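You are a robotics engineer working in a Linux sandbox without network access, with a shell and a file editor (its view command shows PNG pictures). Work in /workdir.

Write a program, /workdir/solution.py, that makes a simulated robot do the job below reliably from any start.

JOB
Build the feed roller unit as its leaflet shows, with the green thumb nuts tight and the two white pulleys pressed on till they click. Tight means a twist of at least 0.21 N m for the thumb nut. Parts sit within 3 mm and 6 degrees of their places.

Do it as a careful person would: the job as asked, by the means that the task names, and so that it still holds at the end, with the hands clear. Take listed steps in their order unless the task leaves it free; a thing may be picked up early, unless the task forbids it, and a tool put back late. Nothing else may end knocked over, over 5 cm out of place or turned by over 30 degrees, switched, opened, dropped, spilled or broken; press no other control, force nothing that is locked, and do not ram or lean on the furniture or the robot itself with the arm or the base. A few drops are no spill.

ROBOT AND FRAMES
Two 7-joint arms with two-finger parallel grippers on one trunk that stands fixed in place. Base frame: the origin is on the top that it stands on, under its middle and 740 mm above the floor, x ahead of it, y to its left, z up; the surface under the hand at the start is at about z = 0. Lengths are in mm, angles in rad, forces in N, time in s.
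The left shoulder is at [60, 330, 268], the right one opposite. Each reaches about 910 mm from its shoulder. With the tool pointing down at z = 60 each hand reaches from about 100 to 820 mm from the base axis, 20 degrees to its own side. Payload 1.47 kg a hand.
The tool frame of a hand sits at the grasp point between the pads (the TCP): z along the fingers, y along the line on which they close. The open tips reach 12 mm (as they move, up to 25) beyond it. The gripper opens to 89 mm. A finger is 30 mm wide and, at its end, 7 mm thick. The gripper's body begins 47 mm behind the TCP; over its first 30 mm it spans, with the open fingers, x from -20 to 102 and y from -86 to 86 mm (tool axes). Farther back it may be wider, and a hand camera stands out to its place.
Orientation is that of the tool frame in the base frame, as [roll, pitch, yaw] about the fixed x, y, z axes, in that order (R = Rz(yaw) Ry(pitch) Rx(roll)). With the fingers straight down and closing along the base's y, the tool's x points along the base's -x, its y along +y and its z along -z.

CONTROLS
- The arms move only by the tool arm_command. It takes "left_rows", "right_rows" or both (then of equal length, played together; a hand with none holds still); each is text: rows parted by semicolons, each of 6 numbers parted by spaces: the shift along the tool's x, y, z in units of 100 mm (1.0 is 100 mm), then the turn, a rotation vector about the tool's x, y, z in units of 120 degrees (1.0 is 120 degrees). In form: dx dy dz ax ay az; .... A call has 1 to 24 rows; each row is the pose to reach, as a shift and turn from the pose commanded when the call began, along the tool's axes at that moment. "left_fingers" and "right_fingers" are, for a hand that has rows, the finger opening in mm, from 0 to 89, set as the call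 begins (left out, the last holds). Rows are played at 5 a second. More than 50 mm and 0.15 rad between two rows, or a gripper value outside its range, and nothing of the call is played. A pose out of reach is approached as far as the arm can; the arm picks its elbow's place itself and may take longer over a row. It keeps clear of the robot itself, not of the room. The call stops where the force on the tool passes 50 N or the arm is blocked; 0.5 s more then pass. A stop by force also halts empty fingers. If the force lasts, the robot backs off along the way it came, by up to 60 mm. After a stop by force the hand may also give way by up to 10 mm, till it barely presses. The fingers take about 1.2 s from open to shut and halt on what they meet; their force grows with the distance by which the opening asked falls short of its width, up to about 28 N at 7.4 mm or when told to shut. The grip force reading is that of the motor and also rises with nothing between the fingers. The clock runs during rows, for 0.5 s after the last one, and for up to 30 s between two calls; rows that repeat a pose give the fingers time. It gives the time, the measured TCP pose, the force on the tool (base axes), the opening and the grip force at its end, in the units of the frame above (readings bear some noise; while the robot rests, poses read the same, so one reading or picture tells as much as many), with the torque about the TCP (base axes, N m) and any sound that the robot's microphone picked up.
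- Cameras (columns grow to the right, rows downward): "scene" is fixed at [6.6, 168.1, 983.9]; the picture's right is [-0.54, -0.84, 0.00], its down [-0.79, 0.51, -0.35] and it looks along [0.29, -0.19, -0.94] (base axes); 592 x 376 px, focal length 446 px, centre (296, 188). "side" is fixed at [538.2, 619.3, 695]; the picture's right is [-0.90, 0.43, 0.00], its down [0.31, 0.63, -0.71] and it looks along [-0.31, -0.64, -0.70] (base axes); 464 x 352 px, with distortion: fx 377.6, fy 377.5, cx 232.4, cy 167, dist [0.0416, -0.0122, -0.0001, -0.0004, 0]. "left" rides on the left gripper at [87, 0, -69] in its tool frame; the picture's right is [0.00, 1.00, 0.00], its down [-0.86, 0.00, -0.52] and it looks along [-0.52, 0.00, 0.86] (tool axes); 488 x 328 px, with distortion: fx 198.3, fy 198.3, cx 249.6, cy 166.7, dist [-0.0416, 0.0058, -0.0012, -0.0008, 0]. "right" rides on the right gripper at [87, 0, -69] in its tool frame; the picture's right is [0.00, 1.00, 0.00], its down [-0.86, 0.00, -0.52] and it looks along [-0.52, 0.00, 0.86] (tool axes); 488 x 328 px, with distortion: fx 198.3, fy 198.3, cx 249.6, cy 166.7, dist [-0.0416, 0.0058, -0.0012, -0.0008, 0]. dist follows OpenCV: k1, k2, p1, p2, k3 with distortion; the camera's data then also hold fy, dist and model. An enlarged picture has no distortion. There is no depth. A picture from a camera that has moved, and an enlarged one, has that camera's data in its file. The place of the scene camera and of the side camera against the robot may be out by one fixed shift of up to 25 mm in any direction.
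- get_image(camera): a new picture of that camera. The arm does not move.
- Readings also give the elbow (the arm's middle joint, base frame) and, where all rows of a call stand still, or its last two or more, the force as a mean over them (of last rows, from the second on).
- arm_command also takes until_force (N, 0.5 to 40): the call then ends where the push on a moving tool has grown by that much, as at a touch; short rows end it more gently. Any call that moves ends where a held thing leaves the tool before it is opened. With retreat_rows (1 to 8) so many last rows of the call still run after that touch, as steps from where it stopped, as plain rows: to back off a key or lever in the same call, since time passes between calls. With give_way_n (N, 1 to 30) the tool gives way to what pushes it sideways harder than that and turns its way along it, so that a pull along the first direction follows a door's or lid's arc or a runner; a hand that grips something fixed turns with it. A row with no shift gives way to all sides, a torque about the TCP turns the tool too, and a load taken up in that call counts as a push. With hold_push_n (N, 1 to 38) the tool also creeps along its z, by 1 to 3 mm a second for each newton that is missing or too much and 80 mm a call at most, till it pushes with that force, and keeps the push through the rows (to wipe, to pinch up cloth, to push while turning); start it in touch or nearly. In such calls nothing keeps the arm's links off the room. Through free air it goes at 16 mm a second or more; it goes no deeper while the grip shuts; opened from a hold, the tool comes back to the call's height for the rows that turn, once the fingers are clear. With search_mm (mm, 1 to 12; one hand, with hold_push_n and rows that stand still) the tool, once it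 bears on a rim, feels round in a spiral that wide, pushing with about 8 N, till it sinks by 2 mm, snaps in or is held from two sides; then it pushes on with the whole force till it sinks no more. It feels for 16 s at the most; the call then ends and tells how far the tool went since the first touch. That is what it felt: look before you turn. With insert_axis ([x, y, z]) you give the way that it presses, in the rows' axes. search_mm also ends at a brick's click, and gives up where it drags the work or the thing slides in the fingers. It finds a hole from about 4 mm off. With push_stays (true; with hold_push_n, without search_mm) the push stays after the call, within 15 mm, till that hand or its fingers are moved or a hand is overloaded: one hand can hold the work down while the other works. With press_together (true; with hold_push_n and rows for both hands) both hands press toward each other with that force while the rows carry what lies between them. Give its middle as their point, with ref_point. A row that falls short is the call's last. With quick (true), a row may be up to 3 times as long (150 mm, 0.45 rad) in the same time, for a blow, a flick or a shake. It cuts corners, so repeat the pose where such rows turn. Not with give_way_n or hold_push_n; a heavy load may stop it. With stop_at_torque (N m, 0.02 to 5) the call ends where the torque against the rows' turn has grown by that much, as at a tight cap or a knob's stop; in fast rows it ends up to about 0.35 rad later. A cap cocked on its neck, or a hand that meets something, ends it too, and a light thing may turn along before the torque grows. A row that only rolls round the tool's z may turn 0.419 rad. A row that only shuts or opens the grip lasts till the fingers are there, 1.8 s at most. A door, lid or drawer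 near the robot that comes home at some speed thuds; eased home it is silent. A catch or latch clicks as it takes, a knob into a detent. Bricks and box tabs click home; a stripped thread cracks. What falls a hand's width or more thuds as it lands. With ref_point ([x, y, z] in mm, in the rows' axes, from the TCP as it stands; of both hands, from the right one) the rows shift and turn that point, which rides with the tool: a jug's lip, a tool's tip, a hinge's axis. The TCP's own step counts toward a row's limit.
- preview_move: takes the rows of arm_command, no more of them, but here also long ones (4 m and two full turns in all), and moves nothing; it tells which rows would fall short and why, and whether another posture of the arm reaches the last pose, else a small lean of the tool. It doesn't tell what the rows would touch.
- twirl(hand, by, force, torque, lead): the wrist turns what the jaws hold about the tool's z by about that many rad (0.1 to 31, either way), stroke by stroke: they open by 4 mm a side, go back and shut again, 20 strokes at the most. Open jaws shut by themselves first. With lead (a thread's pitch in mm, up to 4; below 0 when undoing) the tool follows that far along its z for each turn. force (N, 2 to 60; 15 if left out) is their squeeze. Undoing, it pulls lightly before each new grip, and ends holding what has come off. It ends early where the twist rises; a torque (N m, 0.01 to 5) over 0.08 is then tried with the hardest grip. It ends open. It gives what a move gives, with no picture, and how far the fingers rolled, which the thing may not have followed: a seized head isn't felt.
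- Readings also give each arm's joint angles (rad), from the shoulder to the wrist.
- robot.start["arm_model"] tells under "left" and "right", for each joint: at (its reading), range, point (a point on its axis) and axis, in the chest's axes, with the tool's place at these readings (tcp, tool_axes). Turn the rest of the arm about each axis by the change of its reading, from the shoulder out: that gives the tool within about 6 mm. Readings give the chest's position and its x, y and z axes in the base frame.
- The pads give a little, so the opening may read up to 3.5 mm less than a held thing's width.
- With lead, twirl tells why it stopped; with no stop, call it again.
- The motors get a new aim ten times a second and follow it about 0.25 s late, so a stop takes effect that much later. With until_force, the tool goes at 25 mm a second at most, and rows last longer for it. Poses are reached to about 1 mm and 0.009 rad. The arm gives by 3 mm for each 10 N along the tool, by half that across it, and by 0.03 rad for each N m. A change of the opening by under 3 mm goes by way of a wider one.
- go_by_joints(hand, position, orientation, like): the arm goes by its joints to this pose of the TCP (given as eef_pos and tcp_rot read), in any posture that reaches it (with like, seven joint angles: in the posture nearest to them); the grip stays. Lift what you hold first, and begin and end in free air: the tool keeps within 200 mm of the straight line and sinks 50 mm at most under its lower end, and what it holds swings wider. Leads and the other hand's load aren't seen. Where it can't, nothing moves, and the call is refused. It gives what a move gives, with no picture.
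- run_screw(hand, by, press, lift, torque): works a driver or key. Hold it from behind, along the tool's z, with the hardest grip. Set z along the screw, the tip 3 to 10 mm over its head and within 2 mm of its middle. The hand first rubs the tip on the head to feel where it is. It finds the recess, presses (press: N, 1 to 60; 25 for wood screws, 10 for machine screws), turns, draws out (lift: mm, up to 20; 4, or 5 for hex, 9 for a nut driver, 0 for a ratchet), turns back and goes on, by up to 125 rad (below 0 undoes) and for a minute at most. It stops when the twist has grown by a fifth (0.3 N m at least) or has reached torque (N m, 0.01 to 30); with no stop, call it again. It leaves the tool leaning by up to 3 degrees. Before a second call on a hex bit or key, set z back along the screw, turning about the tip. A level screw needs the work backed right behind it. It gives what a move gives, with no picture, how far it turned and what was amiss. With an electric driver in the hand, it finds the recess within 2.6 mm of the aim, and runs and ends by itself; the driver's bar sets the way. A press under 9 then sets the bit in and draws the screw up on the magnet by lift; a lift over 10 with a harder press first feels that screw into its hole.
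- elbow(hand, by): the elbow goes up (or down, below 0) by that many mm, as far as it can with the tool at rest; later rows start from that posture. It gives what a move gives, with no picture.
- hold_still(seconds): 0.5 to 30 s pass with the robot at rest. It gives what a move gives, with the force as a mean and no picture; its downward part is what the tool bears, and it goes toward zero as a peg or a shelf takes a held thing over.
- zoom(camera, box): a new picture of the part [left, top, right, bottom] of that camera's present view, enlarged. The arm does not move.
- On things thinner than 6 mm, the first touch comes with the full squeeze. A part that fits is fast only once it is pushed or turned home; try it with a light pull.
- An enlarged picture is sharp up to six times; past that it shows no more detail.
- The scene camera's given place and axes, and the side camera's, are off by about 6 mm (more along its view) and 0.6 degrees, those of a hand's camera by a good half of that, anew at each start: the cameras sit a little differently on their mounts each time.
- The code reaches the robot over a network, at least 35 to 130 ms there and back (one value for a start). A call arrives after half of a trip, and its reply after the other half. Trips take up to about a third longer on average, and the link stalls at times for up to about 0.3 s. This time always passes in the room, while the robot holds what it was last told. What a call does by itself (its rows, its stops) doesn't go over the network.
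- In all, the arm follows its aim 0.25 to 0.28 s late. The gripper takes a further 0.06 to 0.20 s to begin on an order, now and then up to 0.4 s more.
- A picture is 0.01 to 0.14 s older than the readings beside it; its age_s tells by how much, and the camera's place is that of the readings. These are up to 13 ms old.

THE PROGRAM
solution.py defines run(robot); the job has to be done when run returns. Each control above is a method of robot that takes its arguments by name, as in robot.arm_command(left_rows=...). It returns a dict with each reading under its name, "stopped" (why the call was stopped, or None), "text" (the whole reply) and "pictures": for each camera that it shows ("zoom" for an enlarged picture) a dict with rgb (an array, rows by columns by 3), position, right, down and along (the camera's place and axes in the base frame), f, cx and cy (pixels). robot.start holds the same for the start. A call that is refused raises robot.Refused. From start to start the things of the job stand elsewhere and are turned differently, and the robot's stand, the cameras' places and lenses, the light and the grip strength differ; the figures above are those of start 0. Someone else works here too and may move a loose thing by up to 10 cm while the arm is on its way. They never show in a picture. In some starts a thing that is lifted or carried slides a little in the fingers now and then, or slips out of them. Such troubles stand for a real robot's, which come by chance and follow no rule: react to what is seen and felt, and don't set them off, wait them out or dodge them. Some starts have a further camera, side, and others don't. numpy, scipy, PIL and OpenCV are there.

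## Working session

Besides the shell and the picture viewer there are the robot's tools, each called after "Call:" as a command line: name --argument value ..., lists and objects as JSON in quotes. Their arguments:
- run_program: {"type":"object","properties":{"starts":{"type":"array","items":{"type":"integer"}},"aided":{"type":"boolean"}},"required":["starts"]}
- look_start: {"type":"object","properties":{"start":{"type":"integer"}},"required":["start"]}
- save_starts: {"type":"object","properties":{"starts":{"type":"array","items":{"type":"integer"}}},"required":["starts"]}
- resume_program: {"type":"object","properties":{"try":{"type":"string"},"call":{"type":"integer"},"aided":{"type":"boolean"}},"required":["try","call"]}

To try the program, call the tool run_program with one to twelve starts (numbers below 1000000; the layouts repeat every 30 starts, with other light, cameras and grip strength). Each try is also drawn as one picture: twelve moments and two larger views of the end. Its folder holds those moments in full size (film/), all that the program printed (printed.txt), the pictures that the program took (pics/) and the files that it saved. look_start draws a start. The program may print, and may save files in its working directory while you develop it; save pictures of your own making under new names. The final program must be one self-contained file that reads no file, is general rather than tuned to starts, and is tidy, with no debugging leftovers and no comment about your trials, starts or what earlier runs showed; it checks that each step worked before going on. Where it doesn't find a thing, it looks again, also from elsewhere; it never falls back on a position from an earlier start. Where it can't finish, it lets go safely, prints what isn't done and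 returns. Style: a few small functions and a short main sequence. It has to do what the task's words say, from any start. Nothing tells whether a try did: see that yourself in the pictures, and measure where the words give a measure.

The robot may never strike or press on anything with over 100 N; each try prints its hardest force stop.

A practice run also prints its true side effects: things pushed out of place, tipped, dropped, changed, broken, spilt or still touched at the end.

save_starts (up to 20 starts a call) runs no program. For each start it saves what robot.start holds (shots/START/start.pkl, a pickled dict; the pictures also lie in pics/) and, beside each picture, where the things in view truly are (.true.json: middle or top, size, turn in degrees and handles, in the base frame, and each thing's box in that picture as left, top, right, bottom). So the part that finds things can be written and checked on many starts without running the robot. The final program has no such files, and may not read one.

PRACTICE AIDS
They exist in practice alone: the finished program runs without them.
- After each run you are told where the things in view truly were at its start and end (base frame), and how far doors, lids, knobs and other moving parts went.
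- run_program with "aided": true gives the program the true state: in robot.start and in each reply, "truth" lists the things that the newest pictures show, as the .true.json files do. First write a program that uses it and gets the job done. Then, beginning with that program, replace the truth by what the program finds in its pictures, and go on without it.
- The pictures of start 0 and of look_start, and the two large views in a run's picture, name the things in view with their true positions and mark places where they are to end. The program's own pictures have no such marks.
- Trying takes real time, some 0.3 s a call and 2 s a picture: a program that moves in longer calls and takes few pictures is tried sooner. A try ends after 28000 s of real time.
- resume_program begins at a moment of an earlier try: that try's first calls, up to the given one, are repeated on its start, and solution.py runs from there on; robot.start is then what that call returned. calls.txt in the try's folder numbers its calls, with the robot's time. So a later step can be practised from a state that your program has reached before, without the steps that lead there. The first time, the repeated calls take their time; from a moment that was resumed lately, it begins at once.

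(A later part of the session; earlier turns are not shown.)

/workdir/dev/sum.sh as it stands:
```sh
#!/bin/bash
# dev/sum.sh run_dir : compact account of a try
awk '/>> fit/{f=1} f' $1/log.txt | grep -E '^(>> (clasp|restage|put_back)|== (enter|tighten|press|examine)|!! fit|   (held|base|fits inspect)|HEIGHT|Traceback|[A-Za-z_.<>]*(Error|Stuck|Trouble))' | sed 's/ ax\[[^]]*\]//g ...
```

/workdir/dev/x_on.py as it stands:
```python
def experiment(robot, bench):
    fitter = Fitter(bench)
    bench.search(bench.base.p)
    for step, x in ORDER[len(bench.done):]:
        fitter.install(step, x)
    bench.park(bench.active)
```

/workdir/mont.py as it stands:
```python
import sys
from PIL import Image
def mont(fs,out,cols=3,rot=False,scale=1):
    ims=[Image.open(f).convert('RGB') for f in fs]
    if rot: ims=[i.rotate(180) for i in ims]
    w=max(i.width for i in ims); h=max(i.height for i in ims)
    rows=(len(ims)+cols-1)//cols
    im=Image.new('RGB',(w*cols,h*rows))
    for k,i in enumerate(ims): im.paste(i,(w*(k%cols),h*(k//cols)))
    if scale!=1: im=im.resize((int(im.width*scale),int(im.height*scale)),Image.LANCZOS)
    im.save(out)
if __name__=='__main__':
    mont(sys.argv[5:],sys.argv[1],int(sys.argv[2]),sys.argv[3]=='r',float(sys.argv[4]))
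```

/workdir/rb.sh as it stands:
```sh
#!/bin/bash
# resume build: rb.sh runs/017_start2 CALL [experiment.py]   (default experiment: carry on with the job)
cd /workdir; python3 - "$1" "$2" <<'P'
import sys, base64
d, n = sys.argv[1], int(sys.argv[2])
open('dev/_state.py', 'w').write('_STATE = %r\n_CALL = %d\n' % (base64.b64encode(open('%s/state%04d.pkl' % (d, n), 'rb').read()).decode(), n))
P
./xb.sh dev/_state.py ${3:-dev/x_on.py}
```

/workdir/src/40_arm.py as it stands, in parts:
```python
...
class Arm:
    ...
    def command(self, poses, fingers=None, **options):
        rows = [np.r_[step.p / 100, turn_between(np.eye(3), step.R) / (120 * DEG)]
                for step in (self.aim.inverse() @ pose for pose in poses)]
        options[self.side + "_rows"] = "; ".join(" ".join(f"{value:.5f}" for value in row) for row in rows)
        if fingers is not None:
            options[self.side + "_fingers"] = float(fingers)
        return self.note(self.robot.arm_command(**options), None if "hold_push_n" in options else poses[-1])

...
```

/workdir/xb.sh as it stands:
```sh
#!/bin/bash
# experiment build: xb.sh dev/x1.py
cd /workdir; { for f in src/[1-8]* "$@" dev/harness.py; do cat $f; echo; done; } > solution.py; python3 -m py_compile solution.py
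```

Call:
run_program --starts '[0,2,3,9,22,24]'

```text
start 0: the program ran to its end; ended at 918 s after 486 calls; force stops 0; side effects: none; picture: runs/018_start0/film.png
truly, at the start (base frame, mm): bronze bush middle [297.0, 302.0, 17.0], turned -136.0 degrees; roller shaft middle [362.0, 215.0, 75.0], turned 97.0 degrees; feed roller middle [90.0, -76.0, 11.0], turned 118.0 degrees; feed roller middle [425.0, 296.0, 11.0], turned -56.0 degrees; short sleeve middle [169.0, 11.0, 15.0], turned -66.0 degrees; long pillar middle [349.0, 326.0, 52.0], turned 97.0 degrees; bronze bush middle [499.0, 297.0, 9.0], turned 177.0 degrees; bronze bush middle [446.0, -189.0, 9.0], turned -150.0 degrees; roller shaft middle [382.0, -132.0, 75.0], turned 90.0 degrees; feed roller middle [119.0, -155.0, 11.0], turned 10.0 degrees; feed roller middle [368.0, -182.0, 19.0], turned -15.0 degrees; short sleeve middle [337.0, -1.0, 15.0], turned -16.0 degrees; long pillar middle [382.0, -244.0, 52.0], turned 90.0 degrees; bronze bush middle [61.0, -157.0, 9.0], turned -7.0 degrees; top plate middle [417.0, 1.0, 5.0], turned -75.0 degrees; thumb nut middle [142.0, 60.0, 8.0], turned -105.0 degrees
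truly, at the end (base frame, mm): bronze bush middle [262.0, 27.0, 16.0], turned -58.0 degrees; roller shaft middle [262.0, -7.0, 73.0], turned 18.0 degrees; feed roller middle [262.0, -7.0, 36.0], turned 87.0 degrees; feed roller middle [262.0, 28.0, 88.0], turned -159.0 degrees; short sleeve middle [262.0, 28.0, 62.0], turned -122.0 degrees; long pillar middle [262.0, 76.0, 60.0], turned -66.0 degrees; bronze bush middle [499.0, 297.0, 9.0], turned 177.0 degrees; bronze bush middle [262.0, -7.0, 16.0], turned 135.0 degrees; roller shaft middle [262.0, 28.0, 73.0], turned -48.0 degrees; feed roller middle [262.0, -7.0, 88.0], turned 111.0 degrees; feed roller middle [262.0, 28.0, 36.0], turned -36.0 degrees; short sleeve middle [262.0, -7.0, 62.0], turned -105.0 degrees; long pillar middle [277.0, -134.0, 16.0], turned 55.0 degrees; bronze bush middle [61.0, -157.0, 9.0], turned -7.0 degrees; top plate middle [417.0, 1.0, 5.0], turned -75.0 degrees; thumb nut middle [142.0, 60.0, 8.0], turned -105.0 degrees
the long pillar slipped out of the fingers
there is no way to take the long pillar
there is no way to take the long pillar
there is no way to take the long pillar
there is no way to take the long pillar
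there is no way to take the long pillar
there is no way to take the long pillar
there is no way to take the long pillar
there is no way to take the long pillar
there is no way to take the long pillar
there is no way to take the long pillar
there is no way to take the long pillar
there is no way to take the long pillar
there is no way to take the long pillar
there is no way to take the long pillar
there is no way to take the long pillar
    else: _run(ROBOT)
          ~~~~^^^^^^^
  File "solution.py", line 1341, in run
    fitter.install(step, x)
    ~~~~~~~~~~~~~~^^^^^^^^^
  File "solution.py", line 1329, in install
    raise Stuck(f"the {step.shape.name} could not be fitted")
<run_path>.Stuck: the long pillar could not be fitted

calls 486 clock 917.6 real 892 cpu 228

start 2: the program ran to its end; ended at 4754 s after 1704 calls; force stops 0; side effects: none; picture: runs/018_start2/film.png
truly, at the start (base frame, mm): bronze bush middle [106.0, 6.0, 9.0], turned 62.0 degrees; roller shaft middle [382.0, -48.0, 75.0], turned 90.0 degrees; feed roller middle [402.0, -152.0, 11.0], turned -179.0 degrees; feed roller middle [342.0, -102.0, 11.0], turned -171.0 degrees; short sleeve middle [74.0, -92.0, 15.0], turned 143.0 degrees; long pillar middle [381.0, 64.0, 52.0], turned 90.0 degrees; bronze bush middle [248.0, 162.0, 9.0], turned 4.0 degrees; bronze bush middle [103.0, -154.0, 9.0], turned 131.0 degrees; roller shaft middle [382.0, -332.0, 75.0], turned 90.0 degrees; feed roller middle [424.0, -418.0, 11.0], turned -109.0 degrees; feed roller middle [423.0, -269.0, 11.0], turned -107.0 degrees; short sleeve middle [153.0, -526.0, 15.0], turned -137.0 degrees; long pillar middle [382.0, -444.0, 52.0], turned 90.0 degrees; bronze bush middle [86.0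, -221.0, 9.0], turned 134.0 degrees; top plate middle [358.0, -210.0, 5.0], turned -92.0 degrees; thumb nut middle [352.0, 15.0, 16.0], turned 125.0 degrees
truly, at the end (base frame, mm): bronze bush middle [262.0, -173.0, 16.0], turned 21.0 degrees; roller shaft middle [262.0, -173.0, 73.0], turned 72.0 degrees; feed roller middle [262.0, -173.0, 88.0], turned 175.0 degrees; feed roller middle [262.0, -207.0, 88.0], turned -177.0 degrees; short sleeve middle [262.0, -173.0, 62.0], turned 150.0 degrees; long pillar middle [261.0, -256.0, 60.0], turned 1.0 degrees; bronze bush middle [248.0, 162.0, 9.0], turned 4.0 degrees; bronze bush middle [262.0, -207.0, 16.0], turned 65.0 degrees; roller shaft middle [262.0, -207.0, 73.0], turned -108.0 degrees; feed roller middle [262.0, -173.0, 36.0], turned -72.0 degrees; feed roller middle [262.0, -207.0, 36.0], turned -10.0 degrees; short sleeve middle [262.0, -207.0, 62.0], turned -37.0 degrees; long pillar middle [262.0, -124.0, 60.0], turned -168.0 degrees; bronze bush middle [86.0, -221.0, 9.0], turned 134.0 degrees; top plate middle [261.0, -190.0, 109.0], turned -90.0 degrees; thumb nut middle [262.0, -124.0, 122.0], turned 95.0 degrees
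the short sleeve slipped out of the fingers
the long pillar slipped out of the fingers
the fingers cannot get down to the top plate
the thumb nut is not on the unit
no thumb nut is to be found
no thumb nut is to be found
no thumb nut is to be found
no thumb nut is to be found
no thumb nut is to be found
no thumb nut is to be found
no thumb nut is to be found
no thumb nut is to be found
no thumb nut is to be found
no thumb nut is to be found
no thumb nut is to be found
no thumb nut is to be found
no thumb nut is to be found
no thumb nut is to be found
no thumb nut is to be found
n
    else: _run(ROBOT)
          ~~~~^^^^^^^
  File "solution.py", line 1341, in run
    fitter.install(step, x)
    ~~~~~~~~~~~~~~^^^^^^^^^
  File "solution.py", line 1329, in install
    raise Stuck(f"the {step.shape.name} could not be fitted")
<run_path>.Stuck: the thumb nut could not be fitted

calls 1704 clock 4753.4 real 4854 cpu 1655

start 3: the program ran to its end; ended at 1605 s after 698 calls; force stops 0; side effects: none; picture: runs/018_start3/film.png
truly, at the start (base frame, mm): bronze bush middle [79.0, 77.0, 9.0], turned -96.0 degrees; roller shaft middle [331.0, 252.0, 75.0], turned 90.0 degrees; feed roller middle [244.0, 473.0, 11.0], turned 54.0 degrees; feed roller middle [115.0, 156.0, 11.0], turned -66.0 degrees; short sleeve middle [312.0, 466.0, 15.0], turned 45.0 degrees; long pillar middle [331.0, 364.0, 52.0], turned 90.0 degrees; bronze bush middle [120.0, 82.0, 9.0], turned 7.0 degrees; bronze bush middle [385.0, -106.0, 11.0], turned 90.0 degrees; roller shaft middle [353.0, -28.0, 75.0], turned 86.0 degrees; feed roller middle [297.0, -100.0, 19.0], turned 56.0 degrees; feed roller middle [266.0, 129.0, 15.0], turned -79.0 degrees; short sleeve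 middle [-11.0, 171.0, 15.0], turned -78.0 degrees; long pillar middle [346.0, -139.0, 52.0], turned 86.0 degrees; bronze bush middle [262.0, -191.0, 9.0], turned -99.0 degrees; top plate middle [320.0, 108.0, 5.0], turned -76.0 degrees; thumb nut middle [220.0, 404.0, 15.0], turned 177.0 degrees
truly, at the end (base frame, mm): bronze bush middle [185.0, 97.0, 16.0], turned 134.0 degrees; roller shaft middle [185.0, 98.0, 73.0], turned 21.0 degrees; feed roller middle [193.0, 130.0, 88.0], turned -122.0 degrees; feed roller middle [184.0, 98.0, 36.0], turned -180.0 degrees; short sleeve middle [184.0, 98.0, 62.0], turned -151.0 degrees; long pillar middle [172.0, 49.0, 60.0], turned -134.0 degrees; bronze bush middle [193.0, 130.0, 16.0], turned 67.0 degrees; bronze bush middle [385.0, -106.0, 11.0], turned 90.0 degrees; roller shaft middle [193.0, 130.0, 73.0], turned -33.0 degrees; feed roller middle [193.0, 130.0, 36.0], turned -11.0 degrees; feed roller middle [184.0, 98.0, 88.0], turned -10.0 degrees; short sleeve middle [193.0, 130.0, 62.0], turned -157.0 degrees; long pillar middle [206.0, 177.0, 60.0], turned 101.0 degrees; bronze bush middle [262.0, -191.0, 9.0], turned -99.0 degrees; top plate middle [190.0, 114.0, 109.0], turned -105.0 degrees; thumb nut middle [251.0, 31.0, 8.0], turned -55.0 degrees
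the thumb nut is not on the unit
there is no way to take the thumb nut
there is no way to take the thumb nut
there is no way to take the thumb nut
there is no way to take the thumb nut
there is no way to take the thumb nut
there is no way to take the thumb nut
there is no way to take the thumb nut
there is no way to take the thumb nut
there is no way to take the thumb nut
there is no way to take the thumb nut
there is no way to take the thumb nut
there is no way to take the thumb nut
there is no way to take the thumb nut
there is no way to take the thumb nut
n
    else: _run(ROBOT)
          ~~~~^^^^^^^
  File "solution.py", line 1341, in run
    fitter.install(step, x)
    ~~~~~~~~~~~~~~^^^^^^^^^
  File "solution.py", line 1329, in install
    raise Stuck(f"the {step.shape.name} could not be fitted")
<run_path>.Stuck: the thumb nut could not be fitted

calls 698 clock 1604.5 real 1717 cpu 415

start 9: the program ran to its end; ended at 1163 s after 654 calls; force stops 0; side effects: none; picture: runs/018_start9/film.png
truly, at the start (base frame, mm): bronze bush middle [221.0, 438.0, 17.0], turned -45.0 degrees; roller shaft middle [328.0, 316.0, 75.0], turned 92.0 degrees; feed roller middle [342.0, 491.0, 11.0], turned 127.0 degrees; feed roller middle [53.0, 430.0, 11.0], turned -91.0 degrees; short sleeve middle [368.0, 228.0, 15.0], turned 116.0 degrees; long pillar middle [324.0, 428.0, 52.0], turned 92.0 degrees; bronze bush middle [113.0, 155.0, 9.0], turned 27.0 degrees; bronze bush middle [275.0, 266.0, 10.0], turned -118.0 degrees; roller shaft middle [266.0, 30.0, 75.0], turned 99.0 degrees; feed roller middle [295.0, 128.0, 21.0], turned 124.0 degrees; feed roller middle [430.0, -114.0, 11.0], turned 164.0 degrees; short sleeve middle [360.0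, 114.0, 15.0], turned 75.0 degrees; long pillar middle [283.0, -81.0, 52.0], turned 99.0 degrees; bronze bush middle [60.0, 84.0, 9.0], turned -132.0 degrees; top plate middle [309.0, 173.0, 5.0], turned -88.0 degrees; thumb nut middle [42.0, 202.0, 8.0], turned -28.0 degrees
truly, at the end (base frame, mm): bronze bush middle [221.0, 438.0, 17.0], turned -45.0 degrees; roller shaft middle [212.0, 143.0, 73.0], turned 2.0 degrees; feed roller middle [211.0, 177.0, 88.0], turned -71.0 degrees; feed roller middle [212.0, 143.0, 88.0], turned -169.0 degrees; short sleeve middle [212.0, 143.0, 62.0], turned 64.0 degrees; long pillar middle [212.0, 94.0, 60.0], turned -130.0 degrees; bronze bush middle [275.0, 266.0, 10.0], turned -118.0 degrees; roller shaft middle [212.0, 178.0, 73.0], turned 128.0 degrees; feed roller middle [212.0, 178.0, 36.0], turned -151.0 degrees; feed roller middle [212.0, 143.0, 36.0], turned 162.0 degrees; short sleeve middle [212.0, 178.0, 62.0], turned 59.0 degrees; long pillar middle [212.0, 226.0, 60.0], turned 93.0 degrees; top plate middle [211.0, 160.0, 109.0], turned -90.0 degrees; thumb nut middle [42.0, 202.0, 8.0], turned -28.0 degrees; toothed pulley middle [265.0, 492.0, 7.0], turned 28.0 degrees; thumb nut middle [211.0, 226.0, 129.0], turned -180.0 degrees
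the short sleeve is not in the fingers
                                          ~^^^^^^^^^^
  File "solution.py", line 1395, in g
    try: r = f(self, *a, **k)
             ~^^^^^^^^^^^^^^^
  File "solution.py", line 1299, in fit
    raise Stuck(f"the {step.shape.name} does not go home")
<run_path>.Stuck: the thumb nut does not go home

calls 654 clock 1162.8 real 1041 cpu 199

start 22: the program ran to its end; ended at 1539 s after 740 calls; force stops 1, the hardest at 50 N; side effects: none; picture: runs/018_start22/film.png
truly, at the start (base frame, mm): bronze bush middle [179.0, 35.0, 9.0], turned -169.0 degrees; roller shaft middle [381.0, 152.0, 75.0], turned 90.0 degrees; feed roller middle [157.0, 86.0, 11.0], turned -95.0 degrees; feed roller middle [491.0, 357.0, 11.0], turned 85.0 degrees; short sleeve middle [112.0, 22.0, 15.0], turned 147.0 degrees; long pillar middle [381.0, 264.0, 52.0], turned 90.0 degrees; bronze bush middle [343.0, 334.0, 9.0], turned 175.0 degrees; bronze bush middle [120.0, -52.0, 9.0], turned -144.0 degrees; roller shaft middle [382.0, -132.0, 75.0], turned 90.0 degrees; feed roller middle [446.0, -281.0, 11.0], turned -63.0 degrees; feed roller middle [89.0, -153.0, 11.0], turned -18.0 degrees; short sleeve middle [184.0, -305.0, 15.0], turned -159.0 degrees; long pillar middle [382.0, -244.0, 52.0], turned 90.0 degrees; bronze bush middle [263.0, -135.0, 17.0], turned 26.0 degrees; top plate middle [69.0, 141.0, 5.0], turned 115.0 degrees; thumb nut middle [417.0, 15.0, 8.0], turned 71.0 degrees
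truly, at the end (base frame, mm): bronze bush middle [261.0, -7.0, 16.0], turned -171.0 degrees; roller shaft middle [261.0, -7.0, 73.0], turned 35.0 degrees; feed roller middle [261.0, -7.0, 36.0], turned 173.0 degrees; feed roller middle [261.0, 27.0, 88.0], turned -50.0 degrees; short sleeve middle [261.0, 27.0, 62.0], turned -132.0 degrees; long pillar middle [260.0, 76.0, 60.0], turned -59.0 degrees; bronze bush middle [261.0, 27.0, 114.0], turned 0.0 degrees; bronze bush middle [261.0, -7.0, 114.0], turned 160.0 degrees; roller shaft middle [261.0, 27.0, 73.0], turned 12.0 degrees; feed roller middle [261.0, 27.0, 36.0], turned 12.0 degrees; feed roller middle [261.0, -7.0, 88.0], turned -87.0 degrees; short sleeve middle [261.0, -7.0, 62.0], turned 4.0 degrees; long pillar middle [261.0, -56.0, 60.0], turned 121.0 degrees; bronze bush middle [261.0, 27.0, 16.0], turned -168.0 degrees; top plate middle [261.0, 10.0, 109.0], turned 91.0 degrees; thumb nut middle [260.0, 76.0, 122.0], turned 55.0 degrees
the bronze bush is not in the fingers
                                             ~^^^^^^^^^^
  File "solution.py", line 1395, in g
    try: r = f(self, *a, **k)
             ~^^^^^^^^^^^^^^^
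  File "solution.py", line 1299, in fit
    raise Stuck(f"the {step.shape.name} does not go home")
<run_path>.Stuck: the pulley does not go home

calls 740 clock 1538.9 real 1416 cpu 138

start 24: the program ran to its end; ended at 1530 s after 732 calls; force stops 0; side effects: none; picture: runs/018_start24/film.png
truly, at the start (base frame, mm): bronze bush middle [360.0, 233.0, 17.0], turned -58.0 degrees; roller shaft middle [346.0, 155.0, 75.0], turned 96.0 degrees; feed roller middle [383.0, 76.0, 11.0], turned -141.0 degrees; feed roller middle [82.0, 44.0, 11.0], turned -157.0 degrees; short sleeve middle [56.0, 155.0, 15.0], turned -102.0 degrees; long pillar middle [335.0, 266.0, 52.0], turned 96.0 degrees; bronze bush middle [287.0, 33.0, 9.0], turned -150.0 degrees; bronze bush middle [95.0, -63.0, 9.0], turned 62.0 degrees; roller shaft middle [332.0, -182.0, 75.0], turned 90.0 degrees; feed roller middle [181.0, -215.0, 19.0], turned -55.0 degrees; feed roller middle [251.0, -321.0, 17.0], turned 10.0 degrees; short sleeve middle [26.0, -201.0, 15.0], turned 23.0 degrees; long pillar middle [332.0, -294.0, 52.0], turned 90.0 degrees; bronze bush middle [426.0, -318.0, 9.0], turned 159.0 degrees; top plate middle [356.0, -44.0, 5.0], turned -98.0 degrees; thumb nut middle [70.0, 205.0, 8.0], turned -25.0 degrees
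truly, at the end (base frame, mm): bronze bush middle [212.0, -21.0, 16.0], turned -128.0 degrees; roller shaft middle [213.0, -56.0, 73.0], turned 55.0 degrees; feed roller middle [213.0, -56.0, 36.0], turned -132.0 degrees; feed roller middle [212.0, -22.0, 88.0], turned -90.0 degrees; short sleeve middle [212.0, -22.0, 62.0], turned -178.0 degrees; long pillar middle [215.0, -104.0, 60.0], turned 18.0 degrees; bronze bush middle [287.0, 33.0, 9.0], turned -150.0 degrees; roller shaft middle [212.0, -22.0, 73.0], turned -56.0 degrees; feed roller middle [212.0, -22.0, 36.0], turned 153.0 degrees; feed roller middle [213.0, -55.0, 88.0], turned 73.0 degrees; short sleeve middle [213.0, -56.0, 62.0], turned 18.0 degrees; long pillar middle [211.0, 27.0, 60.0], turned 107.0 degrees; bronze bush middle [426.0, -318.0, 9.0], turned 159.0 degrees; top plate middle [213.0, -38.0, 109.0], turned -88.0 degrees; thumb nut middle [211.0, 27.0, 122.0], turned -3.0 degrees; toothed pulley middle [237.0, 150.0, 15.0], turned 15.0 degrees
the right arm cannot get over the short sleeve
the thumb nut is not on the unit
the right arm cannot get over the thumb nut
the right arm cannot get over the thumb nut
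there is no way to take the thumb nut
there is no way to take the thumb nut
there is no way to take the thumb nut
there is no way to take the thumb nut
there is no way to take the thumb nut
there is no way to take the thumb nut
there is no way to take the thumb nut
there is no way to take the thumb nut
there is no way to take the thumb nut
there is no way to take the thumb nut
there is no way to take the thumb nut
there is no way to take the thumb nut
there is no way to take the thumb nut
there is no way to take the thumb nut
there is no way to take the thumb nut
there is no way to take the thumb nut
n
    else: _run(ROBOT)
          ~~~~^^^^^^^
  File "solution.py", line 1341, in run
    fitter.install(step, x)
    ~~~~~~~~~~~~~~^^^^^^^^^
  File "solution.py", line 1329, in install
    raise Stuck(f"the {step.shape.name} could not be fitted")
<run_path>.Stuck: the thumb nut could not be fitted

calls 732 clock 1529.8 real 1517 cpu 293
```

```bash
cd /workdir
for s in 2 3 9 22 24; do echo "--- $s"; awk '/>> fit thumb/{f=1} f' runs/018_start$s/log.txt | grep -E 'twirl|== enter|fits inspect|HEIGHT|   base|== press' | sed 's/ by=31 force=15 torque=0.3 lead=1.25//; s/  */ /g; s/ ax\[[^]]*\]//g' | cut -c1-210 | head -14; done
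```

```text
--- 2
== enter right [ 261.2 -123. 146.5] 13.00 3 -> True cpu0 #657
 #658 twirl hand=right -> t1428 p [261.6, -124.3, 149.2] F [0.1, 0.2, -0.2] T [0.01, 0.03, 0.0] w 44.6 0.1 {'fingers rolled': 20.42, 'strokes': 7}
 #659 twirl hand=right -> t1490 p [261.4, -124.3, 146.7] F [0.2, 0.0, 0.5] T [0.03, 0.01, -0.01] w 44.6 0.2 {'fingers rolled': 15.708, 'strokes': 6}
 #660 twirl hand=right -> t1514 p [261.5, -124.3, 145.5] F [0.2, 0.0, 0.2] T [0.02, 0.0, 0.01] w 44.6 0.1 the twist at the wrist rose to the torque asked for {'fingers rolled': 1.902, 'strokes': 3}
 base plate [ 261.4 -189.6 7.8] t0/0 s0.42 [-0.08 -0.35 -0.07 -0.35]
 base plate [ 261.4 -189.4 7.8] t0/0 s0.42 [-0.02 -0.18 -0.04 -0.18]
 fits inspect nut [ 261.3 -123.3 122.1] t0/5 s0.73
HEIGHT thumb nut [-0.04 -0.08 0.31] True
== enter right [ 262.6 -257.2 145.7] 13.00 3 -> True cpu0 #691
 #692 twirl hand=right -> t1632 p [261.6, -255.7, 149.4] F [0.1, -0.1, -0.2] T [0.0, 0.0, 0.0] w 44.7 0.0 {'fingers rolled': 20.071, 'strokes': 7}
 #693 twirl hand=right -> t1694 p [261.4, -256.0, 146.5] F [-0.4, 0.4, -0.6] T [0.0, 0.03, 0.01] w 44.7 0.1 {'fingers rolled': 16.581, 'strokes': 6}
 #694 twirl hand=right -> t1718 p [261.3, -256.4, 146.0] F [0.0, 0.7, -0.2] T [-0.01, 0.01, 0.02] w 44.7 0.1 the twist at the wrist rose to the torque asked for {'fingers rolled': 1.484, 'strokes': 3}
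 base plate [ 261.3 -189.2 7.8] t0/0 s0.47 [ 0.04 -0.01 -0.41 -0.01]
 base plate [ 261.3 -189.2 7.8] t0/0 s0.44 [ 0.02 0.02 -0.42 0.02]
--- 3
== enter right [211.5 176.8 147.4] 13.00 3 -> True cpu0 #626
 #627 twirl hand=right -> t1308 p [211.2, 176.1, 152.2] F [0.9, -0.4, -0.5] T [0.0, 0.0, 0.0] w 44.8 0.0 {'fingers rolled': 12.566, 'strokes': 8}
 #628 twirl hand=right -> t1369 p [211.3, 176.3, 150.6] F [0.2, 0.0, -1.2] T [0.03, 0.02, -0.01] w 44.8 0.1 {'fingers rolled': 9.25, 'strokes': 7}
 #629 twirl hand=right -> t1437 p [211.6, 176.9, 148.5] F [0.2, 0.7, -0.4] T [0.0, 0.02, 0.03] w 44.5 0.1 {'fingers rolled': 11.519, 'strokes': 8}
 #630 twirl hand=right -> t1477 p [211.1, 176.5, 147.7] F [0.5, 0.0, -0.5] T [0.01, 0.0, -0.03] w 44.7 0.1 the twist at the wrist rose to the torque asked for {'fingers rolled': 4.433, 'strokes': 5}
 base plate [211.4 110.3 7.7] t0/0 s0.43 [-0.37 -0.1 -0.22 -0.1 ]
 fits inspect nut [211.2 176.5 121.6] t0/-96 s0.66
HEIGHT thumb nut [-0.4 0.14 -0.13] True
== enter left [211.5 42. 145.5] 13.00 3 -> True cpu0 #676
 #677 twirl hand=left -> t1577 p [212.3, 42.0, 148.4] F [-0.9, -0.5, -0.3] T [-0.02, 0.02, -0.02] w 0.0 22.8 the grip shut on nothing {'heard': 'thud', 'fingers rolled': 3.142, 'strokes': 2}
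 base plate [192.5 108.8 6.8] t0/0 s0.22 [ -8.95 -0.66 -29.3 0.91]
 base plate [192.5 108.7 6.8] t0/0 s0.21 [ -9.01 -0.82 -29.32 0.75]
 fits inspect nut [213.3 44.5 122.2] t0/-148 s0.21
--- 9
== enter right [211.4 225.1 146.2] 13.00 3 -> True cpu0 #583
 #584 twirl hand=right -> t1075 p [211.3, 225.4, 153.7] F [-0.3, -0.1, 0.4] T [-0.01, -0.01, -0.01] w 30.1 27.0 the wrist has no room to roll {'fingers rolled': 0.0, 'strokes': 0}
 base plate [211.9 158.8 7.7] t0/0 s0.48 [ 0.15 -0.26 0.2 -0.26]
 fits inspect nut [211.7 225.2 129.4] t0/87 s0.76
HEIGHT thumb nut [0.04 0.17 7.64] False
 #601 twirl hand=right -> t1096 p [211.4, 224.7, 154.3] F [-1.1, -0.2, -1.3] T [-0.01, 0.03, 0.02] w 29.9 28.2 the wrist has no room to roll {'fingers rolled': 0.0, 'strokes': 0}
 base plate [211.8 158.8 7.7] t0/0 s0.49 [ 0.02 -0.25 0.11 -0.25]
 fits inspect nut [211.6 225.1 129.4] t0/-83 s0.75
HEIGHT thumb nut [-0.07 0.12 7.71] False
 #618 twirl hand=right -> t1118 p [211.2, 225.0, 154.2] F [-2.1, -0.3, 1.9] T [0.0, 0.03, 0.01] w 29.7 28.0 the wrist has no room to roll {'fingers rolled': 0.0, 'strokes': 0}
 base plate [211.9 158.7 7.7] t0/0 s0.47 [ 0.17 -0.28 0.17 -0.28]
 fits inspect nut [211.6 225.1 129.1] t0/166 s0.75
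HEIGHT thumb nut [-0.03 0.05 7.41] False
 #635 twirl hand=right -> t1139 p [211.5, 225.0, 153.9] F [-0.2, -0.5, 0.4] T [-0.01, 0.03, 0.0] w 30.0 27.9 the wrist has no room to roll {'fingers rolled': 0.0, 'strokes': 0}
--- 22
== enter right [261.4 76.4 146.7] 13.00 3 -> True cpu0 #561
 #562 twirl hand=right -> t1055 p [258.9, 76.4, 150.0] F [0.1, 0.2, 0.0] T [-0.01, 0.0, -0.02] w 44.4 0.1 {'fingers rolled': 19.373, 'strokes': 7}
 #563 twirl hand=right -> t1116 p [259.2, 76.4, 146.1] F [-0.5, -0.1, -1.1] T [-0.03, -0.01, -0.02] w 44.4 0.0 {'fingers rolled': 15.708, 'strokes': 6}
 #564 twirl hand=right -> t1141 p [259.4, 76.3, 145.0] F [0.2, -0.5, 0.7] T [0.0, 0.0, -0.02] w 44.4 0.0 the twist at the wrist rose to the torque asked for {'fingers rolled': 2.356, 'strokes': 3}
 base plate [259.6 10.6 7.7] t0/0 s0.45 [-2.05 0.01 -0.42 0.02]
 fits inspect nut [258.7 76.8 122.2] t0/127 s0.76
HEIGHT thumb nut [-0.09 0.23 0.52] True
== enter right [261.3 -56.9 146.8] 13.00 3 -> True cpu0 #588
 #589 twirl hand=right -> t1242 p [261.2, -56.2, 152.6] F [-0.2, -0.4, -0.1] T [-0.03, 0.01, -0.02] w 44.8 0.1 {'fingers rolled': 20.246, 'strokes': 7}
 #590 twirl hand=right -> t1304 p [261.3, -55.9, 151.5] F [0.2, -0.5, 0.2] T [-0.02, 0.02, 0.0] w 44.8 0.0 {'fingers rolled': 15.708, 'strokes': 6}
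 #591 twirl hand=right -> t1329 p [261.3, -55.9, 151.2] F [-0.1, 0.0, 0.0] T [0.01, 0.0, -0.02] w 45.0 0.0 the twist at the wrist rose to the torque asked for {'fingers rolled': 1.937, 'strokes': 3}
 base plate [259.4 10.7 7.7] t0/0 s0.41 [-0.27 0.14 -0.17 0.14]
 fits inspect nut [260.6 -55.4 121.9] t0/-121 s0.74
HEIGHT thumb nut [0.12 0.02 0.26] True
--- 24
== enter left [209.2 19.3 152.4] 13.00 3 -> True cpu0 #607
 #608 twirl hand=left -> t1122 p [208.3, 20.6, 156.3] F [0.0, -0.3, 0.3] T [-0.01, 0.04, 0.02] w 0.1 20.4 the grip shut on nothing {'fingers rolled': 2.618, 'strokes': 2}
 base plate [212.3 -38.9 6.6] t0/0 s0.49 [-0.72 0.22 -0.29 0.23]
 base plate [212.3 -38.9 6.6] t0/0 s0.48 [-0.71 0.22 -0.27 0.22]
 fits inspect nut [212.2 27.5 115.8] t0/-29 s0.23
== enter left [211.9 26.1 145. ] 13.00 3 -> True cpu0 #720
 #721 twirl hand=left -> t1421 p [210.6, 26.5, 146.3] F [-0.1, 0.1, 0.0] T [0.0, 0.03, 0.0] w 44.1 0.0 {'fingers rolled': 18.326, 'strokes': 7}
 #722 twirl hand=left -> t1484 p [210.9, 26.8, 143.0] F [-0.6, 0.4, 0.3] T [0.0, -0.03, -0.01] w 44.1 0.0 {'fingers rolled': 15.708, 'strokes': 6}
 #723 twirl hand=left -> t1519 p [210.6, 28.0, 141.2] F [0.2, 0.1, 0.8] T [-0.01, 0.0, -0.01] w 44.1 0.1 the twist at the wrist rose to the torque asked for {'fingers rolled': 3.613, 'strokes': 4}
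 base plate [214.1 -37.9 6.6] t0/0 s0.51 [-0.63 1.21 3.11 1.27]
 fits inspect nut [212.2 28.1 121. ] t0/-27 s0.77
HEIGHT thumb nut [0.01 0.03 0.45] True
```

```bash
cd /workdir; f() { grep -E "#($2) " runs/018_start$1/log.txt | sed 's/; the commanded pose.*{/ {/; s/; the commanded pose.*//; s/  */ /g; s/ ax\[[^]]*\]//g; s/arm_command//; s/ T \[[^]]*\]//' | cut -c1-${3:-200}; }; echo 3; f 3 '67[0-7]'; grep -B3 -A1 '#67[23] ' runs/018_start3/log.txt | grep -E 'held|fits'; echo 24; f 24 '60[1-8]' 260; grep -B3 -A1 '#60[23] ' runs/018_start24/log.txt | grep -E 'held|fits'; echo 22; awk '/>> fit pulley/{f=1} f' runs/018_start22/log.txt | grep -E 'until_force=(38|4)|search_mm|== enter|fits inspect|HEIGHT|== press|held' | sed 's/; the commanded pose.*{/ {/; s/  */ /g' | cut -c1-250 | head -20; python3 mont.py v/a.png 2 r 0.7 runs/018_start2/07{0,1}*_inspect.jpg runs/018_start2/06[67]*_inspect.jpg; ls runs/018_start2/0[67]*inspect.jpg
```

```text
3
 #670  left_rows=5:[ 0.03 0. -142.31 0. 0. 0. ] -> t1549 p [337.8, 70.3, 199.5] F [-0.3, 0.1, -0.2] w 29.9 28.0 
 #671 go_by_joints hand=left position=[211.64 42.09 199.5 ] orientation=[ 3.14 0. -1.57] -> t1550 p [211.2, 42.2, 199.6] F [0.3, 0.3, 0.6] w 29.9 28.0 
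 #672  left_rows=1:[ 0. 0. 10. 0. 0. 0.] -> t1551 p [211.2, 42.0, 189.7] F [0.8, -0.3, -1.3] w 29.9 28.3 
 #673 zoom camera=left box=[169 153 334 264]
 #674  until_force=8 left_rows=1:[ 0.12 0.14 16. 0. -0.03 -0. ] -> t1552 p [210.8, 42.3, 174.5] F [0.1, 1.0, -0.4] w 29.9 28.7 
 #675  until_force=5 left_rows=2:[ 0.01 0. 11. 0. 0. 0. ] -> t1553 p [210.8, 41.8, 162.6] F [0.2, 1.2, -0.5] w 29.9 28.0 
 #676  until_force=4 left_rows=5:[ 0.01 0. 10. 0. 0. 0. ] -> t1554 p [212.3, 41.6, 152.5] F [-0.1, 0.6, 0.0] w 29.9 27.8 
 #677 twirl hand=left by=31 force=15 torque=0.3 lead=1.25 -> t1577 p [212.3, 42.0, 148.4] F [-0.9, -0.5, -0.3] w 0.0 22.8 the grip shut on nothing {'heard': 'thud', 'fingers rolled': 3.142, 'strokes':
   fits in_hand [nut [211.3  42.7 165. ] t0/18 s0.80 | nut [211.3  42.7 165. ] t0/18 s0.80]
24
 #601  left_rows=5:[ 0.03 0.06 -142.18 0. 0. 0. ] -> t1094 p [327.3, -139.3, 197.7] F [-0.1, -0.3, -0.8] w 29.9 27.5 
 #602 go_by_joints hand=left position=[212.71 26.65 199.96] orientation=[-3.14 0. -1.99] -> t1096 p [212.1, 26.7, 200.0] F [-1.4, -0.4, -0.3] w 29.9 27.2 
 #603  left_rows=1:[ 0. 0. 10.01 0. 0. 0. ] -> t1097 p [212.3, 25.8, 190.1] F [0.0, 0.1, -0.2] w 29.9 27.9 
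 #604 zoom camera=left box=[165 151 331 262]
 #605  until_force=8 left_rows=1:[ 8.14 0.2 9.54 0. -1.72 -0. ] -> t1098 p [207.9, 20.2, 180.9] F [0.1, 0.1, -0.3] w 29.9 28.1 
 #606  until_force=5 left_rows=2:[ 0.33 0. 11. 0. 0. 0. ] -> t1099 p [209.2, 20.1, 169.5] F [-1.0, -0.5, -0.7] w 29.9 27.6 
 #607  until_force=4 left_rows=5:[ 0.3 0. 10. 0. 0. 0. ] -> t1101 p [209.8, 19.4, 159.1] F [-1.5, 0.7, -0.2] w 29.9 28.2 
 #608 twirl hand=left by=31 force=15 torque=0.3 lead=1.25 -> t1122 p [208.3, 20.6, 156.3] F [0.0, -0.3, 0.3] w 0.1 20.4 the grip shut on nothing {'fingers rolled': 2.618, 'strokes': 2}
22
== direct_grip pulley [ 356.5 -178.5 15.1] t0/105 s0.70 pulley 17.00 [0] -> grip 2.2 left pitch 0 tool [ 356.5 -178.5 38.2] tilt 0 yaw -96 held [ 0. 0. 23.1] cpu0 #658
== direct_grip pulley [222.2 212.6 14. ] t0/-1 s0.87 pulley 17.00 [0] -> grip 2.9 right pitch 0 tool [222.2 212.6 38.2] tilt 0 yaw 0 held [ 0. 0. 24.1] cpu0 #658
>> clasp pulley [ 356.5 -178.5 15.1] t0/105 s0.70 grip 2.2 left pitch 0 tool [ 356.5 -178.5 38.2] tilt 0 yaw -96 held [ 0. 0. 23.1]
 held [-0.44 -0. 23.47] -> [ 1.16 -0.35 0. ] [-0. -0.17 -0. ]
 #673 arm_command until_force=4 left_rows=5:[-0.03 0. 10. 0. 0. 0. ] -> t1444 p [260.4, 27.4, 162.9] F [-0.5, -2.4, -0.4] T [-0.09, 0.02, 0.03] w 26.0 25.6 
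== enter left [261. 27.3 153.3] ax[ 0. -0.2 -57.3] 14.00 3 -> True cpu0 #673
 #674 arm_command until_force=38 left_rows=11:[-0.06 0. 20. 0. 0. 0. ] -> t1447 p [261.3, 24.7, 150.0] F [-5.4, 0.9, 17.6] T [0.07, 0.15, -0.05] w 25.3 26.1 {'heard': 'snap'}
== press left 153.26 -> False cpu0 #674
 fits inspect pulley [261.8 26.4 129.8] t0/4 s0.77
HEIGHT pulley [ 0.47 -0.14 0.05] False
>> clasp pulley [261.8 26.4 129.8] t0/4 s0.77 grip 2.5 left pitch 0 tool [261.8 26.4 153. ] tilt 0 yaw -89 held [ 0. 0. 23.1]
 #690 arm_command until_force=38 left_rows=6:[-0. -0.01 11.71 0. 0. 0. ] -> t1469 p [261.4, 24.8, 149.9] F [-5.7, 4.4, 14.9] T [0.15, 0.22, -0.01] w 25.4 25.5 
== press left 153.25 -> False cpu0 #690
 fits inspect pulley [262.2 26.4 130.3] t0/-6 s0.80
HEIGHT pulley [ 0.87 -0.09 0.46] False
>> clasp pulley [262.2 26.4 130.3] t0/-6 s0.80 grip 2.4 left pitch 0 tool [262.2 26.4 153.4] tilt 0 yaw -89 held [ 0. 0. 23.1]
 #706 arm_command until_force=38 left_rows=8:[ 0. -0.01 14.34 0. 0. 0. ] -> t1492 p [261.7, 24.2, 149.0] F [-9.4, 4.6, 21.9] T [0.16, 0.31, 0.01] w 23.9 25.7 
== press left 151.03 -> False cpu0 #706
 fits inspect pulley [262.2 26.4 129.9] t0/-20 s0.69
HEIGHT pulley [ 0.89 -0.15 0.08] False
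runs/018_start2/0600_inspect.jpg
runs/018_start2/0641_inspect.jpg
runs/018_start2/0675_inspect.jpg
runs/018_start2/0709_inspect.jpgTraceback (most recent call last):
  File "/workdir/mont.py", line 13, in <module>
    mont(sys.argv[5:],sys.argv[1],int(sys.argv[2]),sys.argv[3]=='r',float(sys.argv[4]))
    ~~~~^^^^^^^^^^^^^^^^^^^^^^^^^^^^^^^^^^^^^^^^^^^^^^^^^^^^^^^^^^^^^^^^^^^^^^^^^^^^^^^
  File "/workdir/mont.py", line 4, in mont
    ims=[Image.open(f).convert('RGB') for f in fs]
         ~~~~~~~~~~^^^
    fp = builtins.open(filename, "rb")
FileNotFoundError: [Errno 2] No such file or directory: 'runs/018_start2/071*_inspect.jpg'
```

View /workdir/v/a.png

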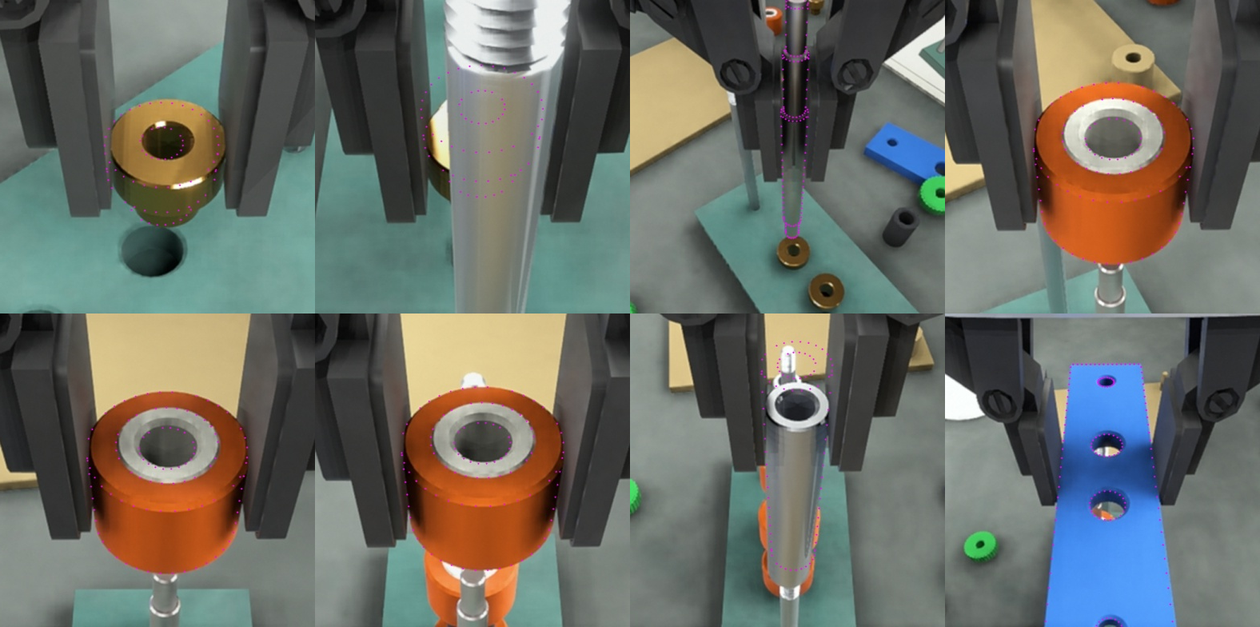

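```bash
cd /workdir; python3 mont.py v/a.png 3 r 0.9 runs/018_start3/0673_in_hand.jpg runs/018_start24/0604_in_hand.jpg runs/018_start24/059*_clasp.jpg; python3 mont.py v/b.png 1 r 0.75 runs/018_start2/0709_inspect.jpg; python3 mont.py v/c.png 1 r 1 v/a.png v/b.png; grep -E 'fits inspect' runs/018_start2/log.txt | tail -1; grep -A2 '#604 ' runs/018_start24/log.txt | cut -c1-200; grep -E '#(64[0-9]|65[0-9]|66[0-9]) |>> ' runs/018_start3/log.txt | tail -36 | sed 's/; the commanded pose.*//; s/  */ /g; s/ ax\[[^]]*\]//g; s/arm_command//; s/ T \[[^]]*\]//' | grep -v zoom | cut -c1-170
```

```text
   fits inspect nut [ 261.3 -255.2  122. ] t0/-119 s0.71
  #604 zoom camera=left box=[165 151 331 262]
   fits in_hand [nut [213.   26.4 164.7] t0/-82 s0.50 | nut [215.5  32.6 158.1] t1/65 s0.60]
   held [-0.24  0.   25.37] -> [-7.18 -0.2   6.7 ] [-0.    1.72  0.  ]
>> fit thumb nut -66.00
>> restage nut [251. 29.4 7.4] t180/-37 s0.65
>> search [338.29 68.95 7.24]
>> fit thumb nut -66.00
>> restage nut [251. 29.4 7.4] t180/-37 s0.65
>> search [338.29 68.95 7.24]
>> fit thumb nut -66.00
>> restage nut [251. 29.4 7.4] t180/-37 s0.65
>> search [338.29 68.95 7.24]
>> fit thumb nut -66.00
>> restage nut [251. 29.4 7.4] t180/-37 s0.65
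>> search [338.29 68.95 7.24]
>> fit thumb nut -66.00
>> restage nut [251. 29.4 7.4] t180/-37 s0.65
>> search [338.29 68.95 7.24]
>> fit thumb nut -66.00
>> restage nut [251. 29.4 7.4] t180/-37 s0.65
>> search [338.29 68.95 7.24]
>> fit thumb nut -66.00
>> restage nut [251. 29.4 7.4] t180/-37 s0.65
>> search [338.29 68.95 7.24]
>> fit thumb nut -66.00
>> restage nut [251. 29.4 7.4] t180/-37 s0.65
>> search [338.29 68.95 7.24]
>> fit thumb nut -66.00
>> restage nut [251. 29.4 7.4] t180/-37 s0.65
>> search [338.29 68.95 7.24]
>> fit thumb nut -66.00
>> restage nut [251. 29.4 7.4] t180/-37 s0.65
>> search [338.29 68.95 7.24]
>> fit thumb nut -66.00
>> restage nut [251. 29.4 7.4] t180/-37 s0.65
>> search [338.29 68.95 7.24]
>> fit thumb nut -66.00
>> restage nut [251. 29.4 7.4] t180/-37 s0.65
>> search [338.29 68.95 7.24]
```

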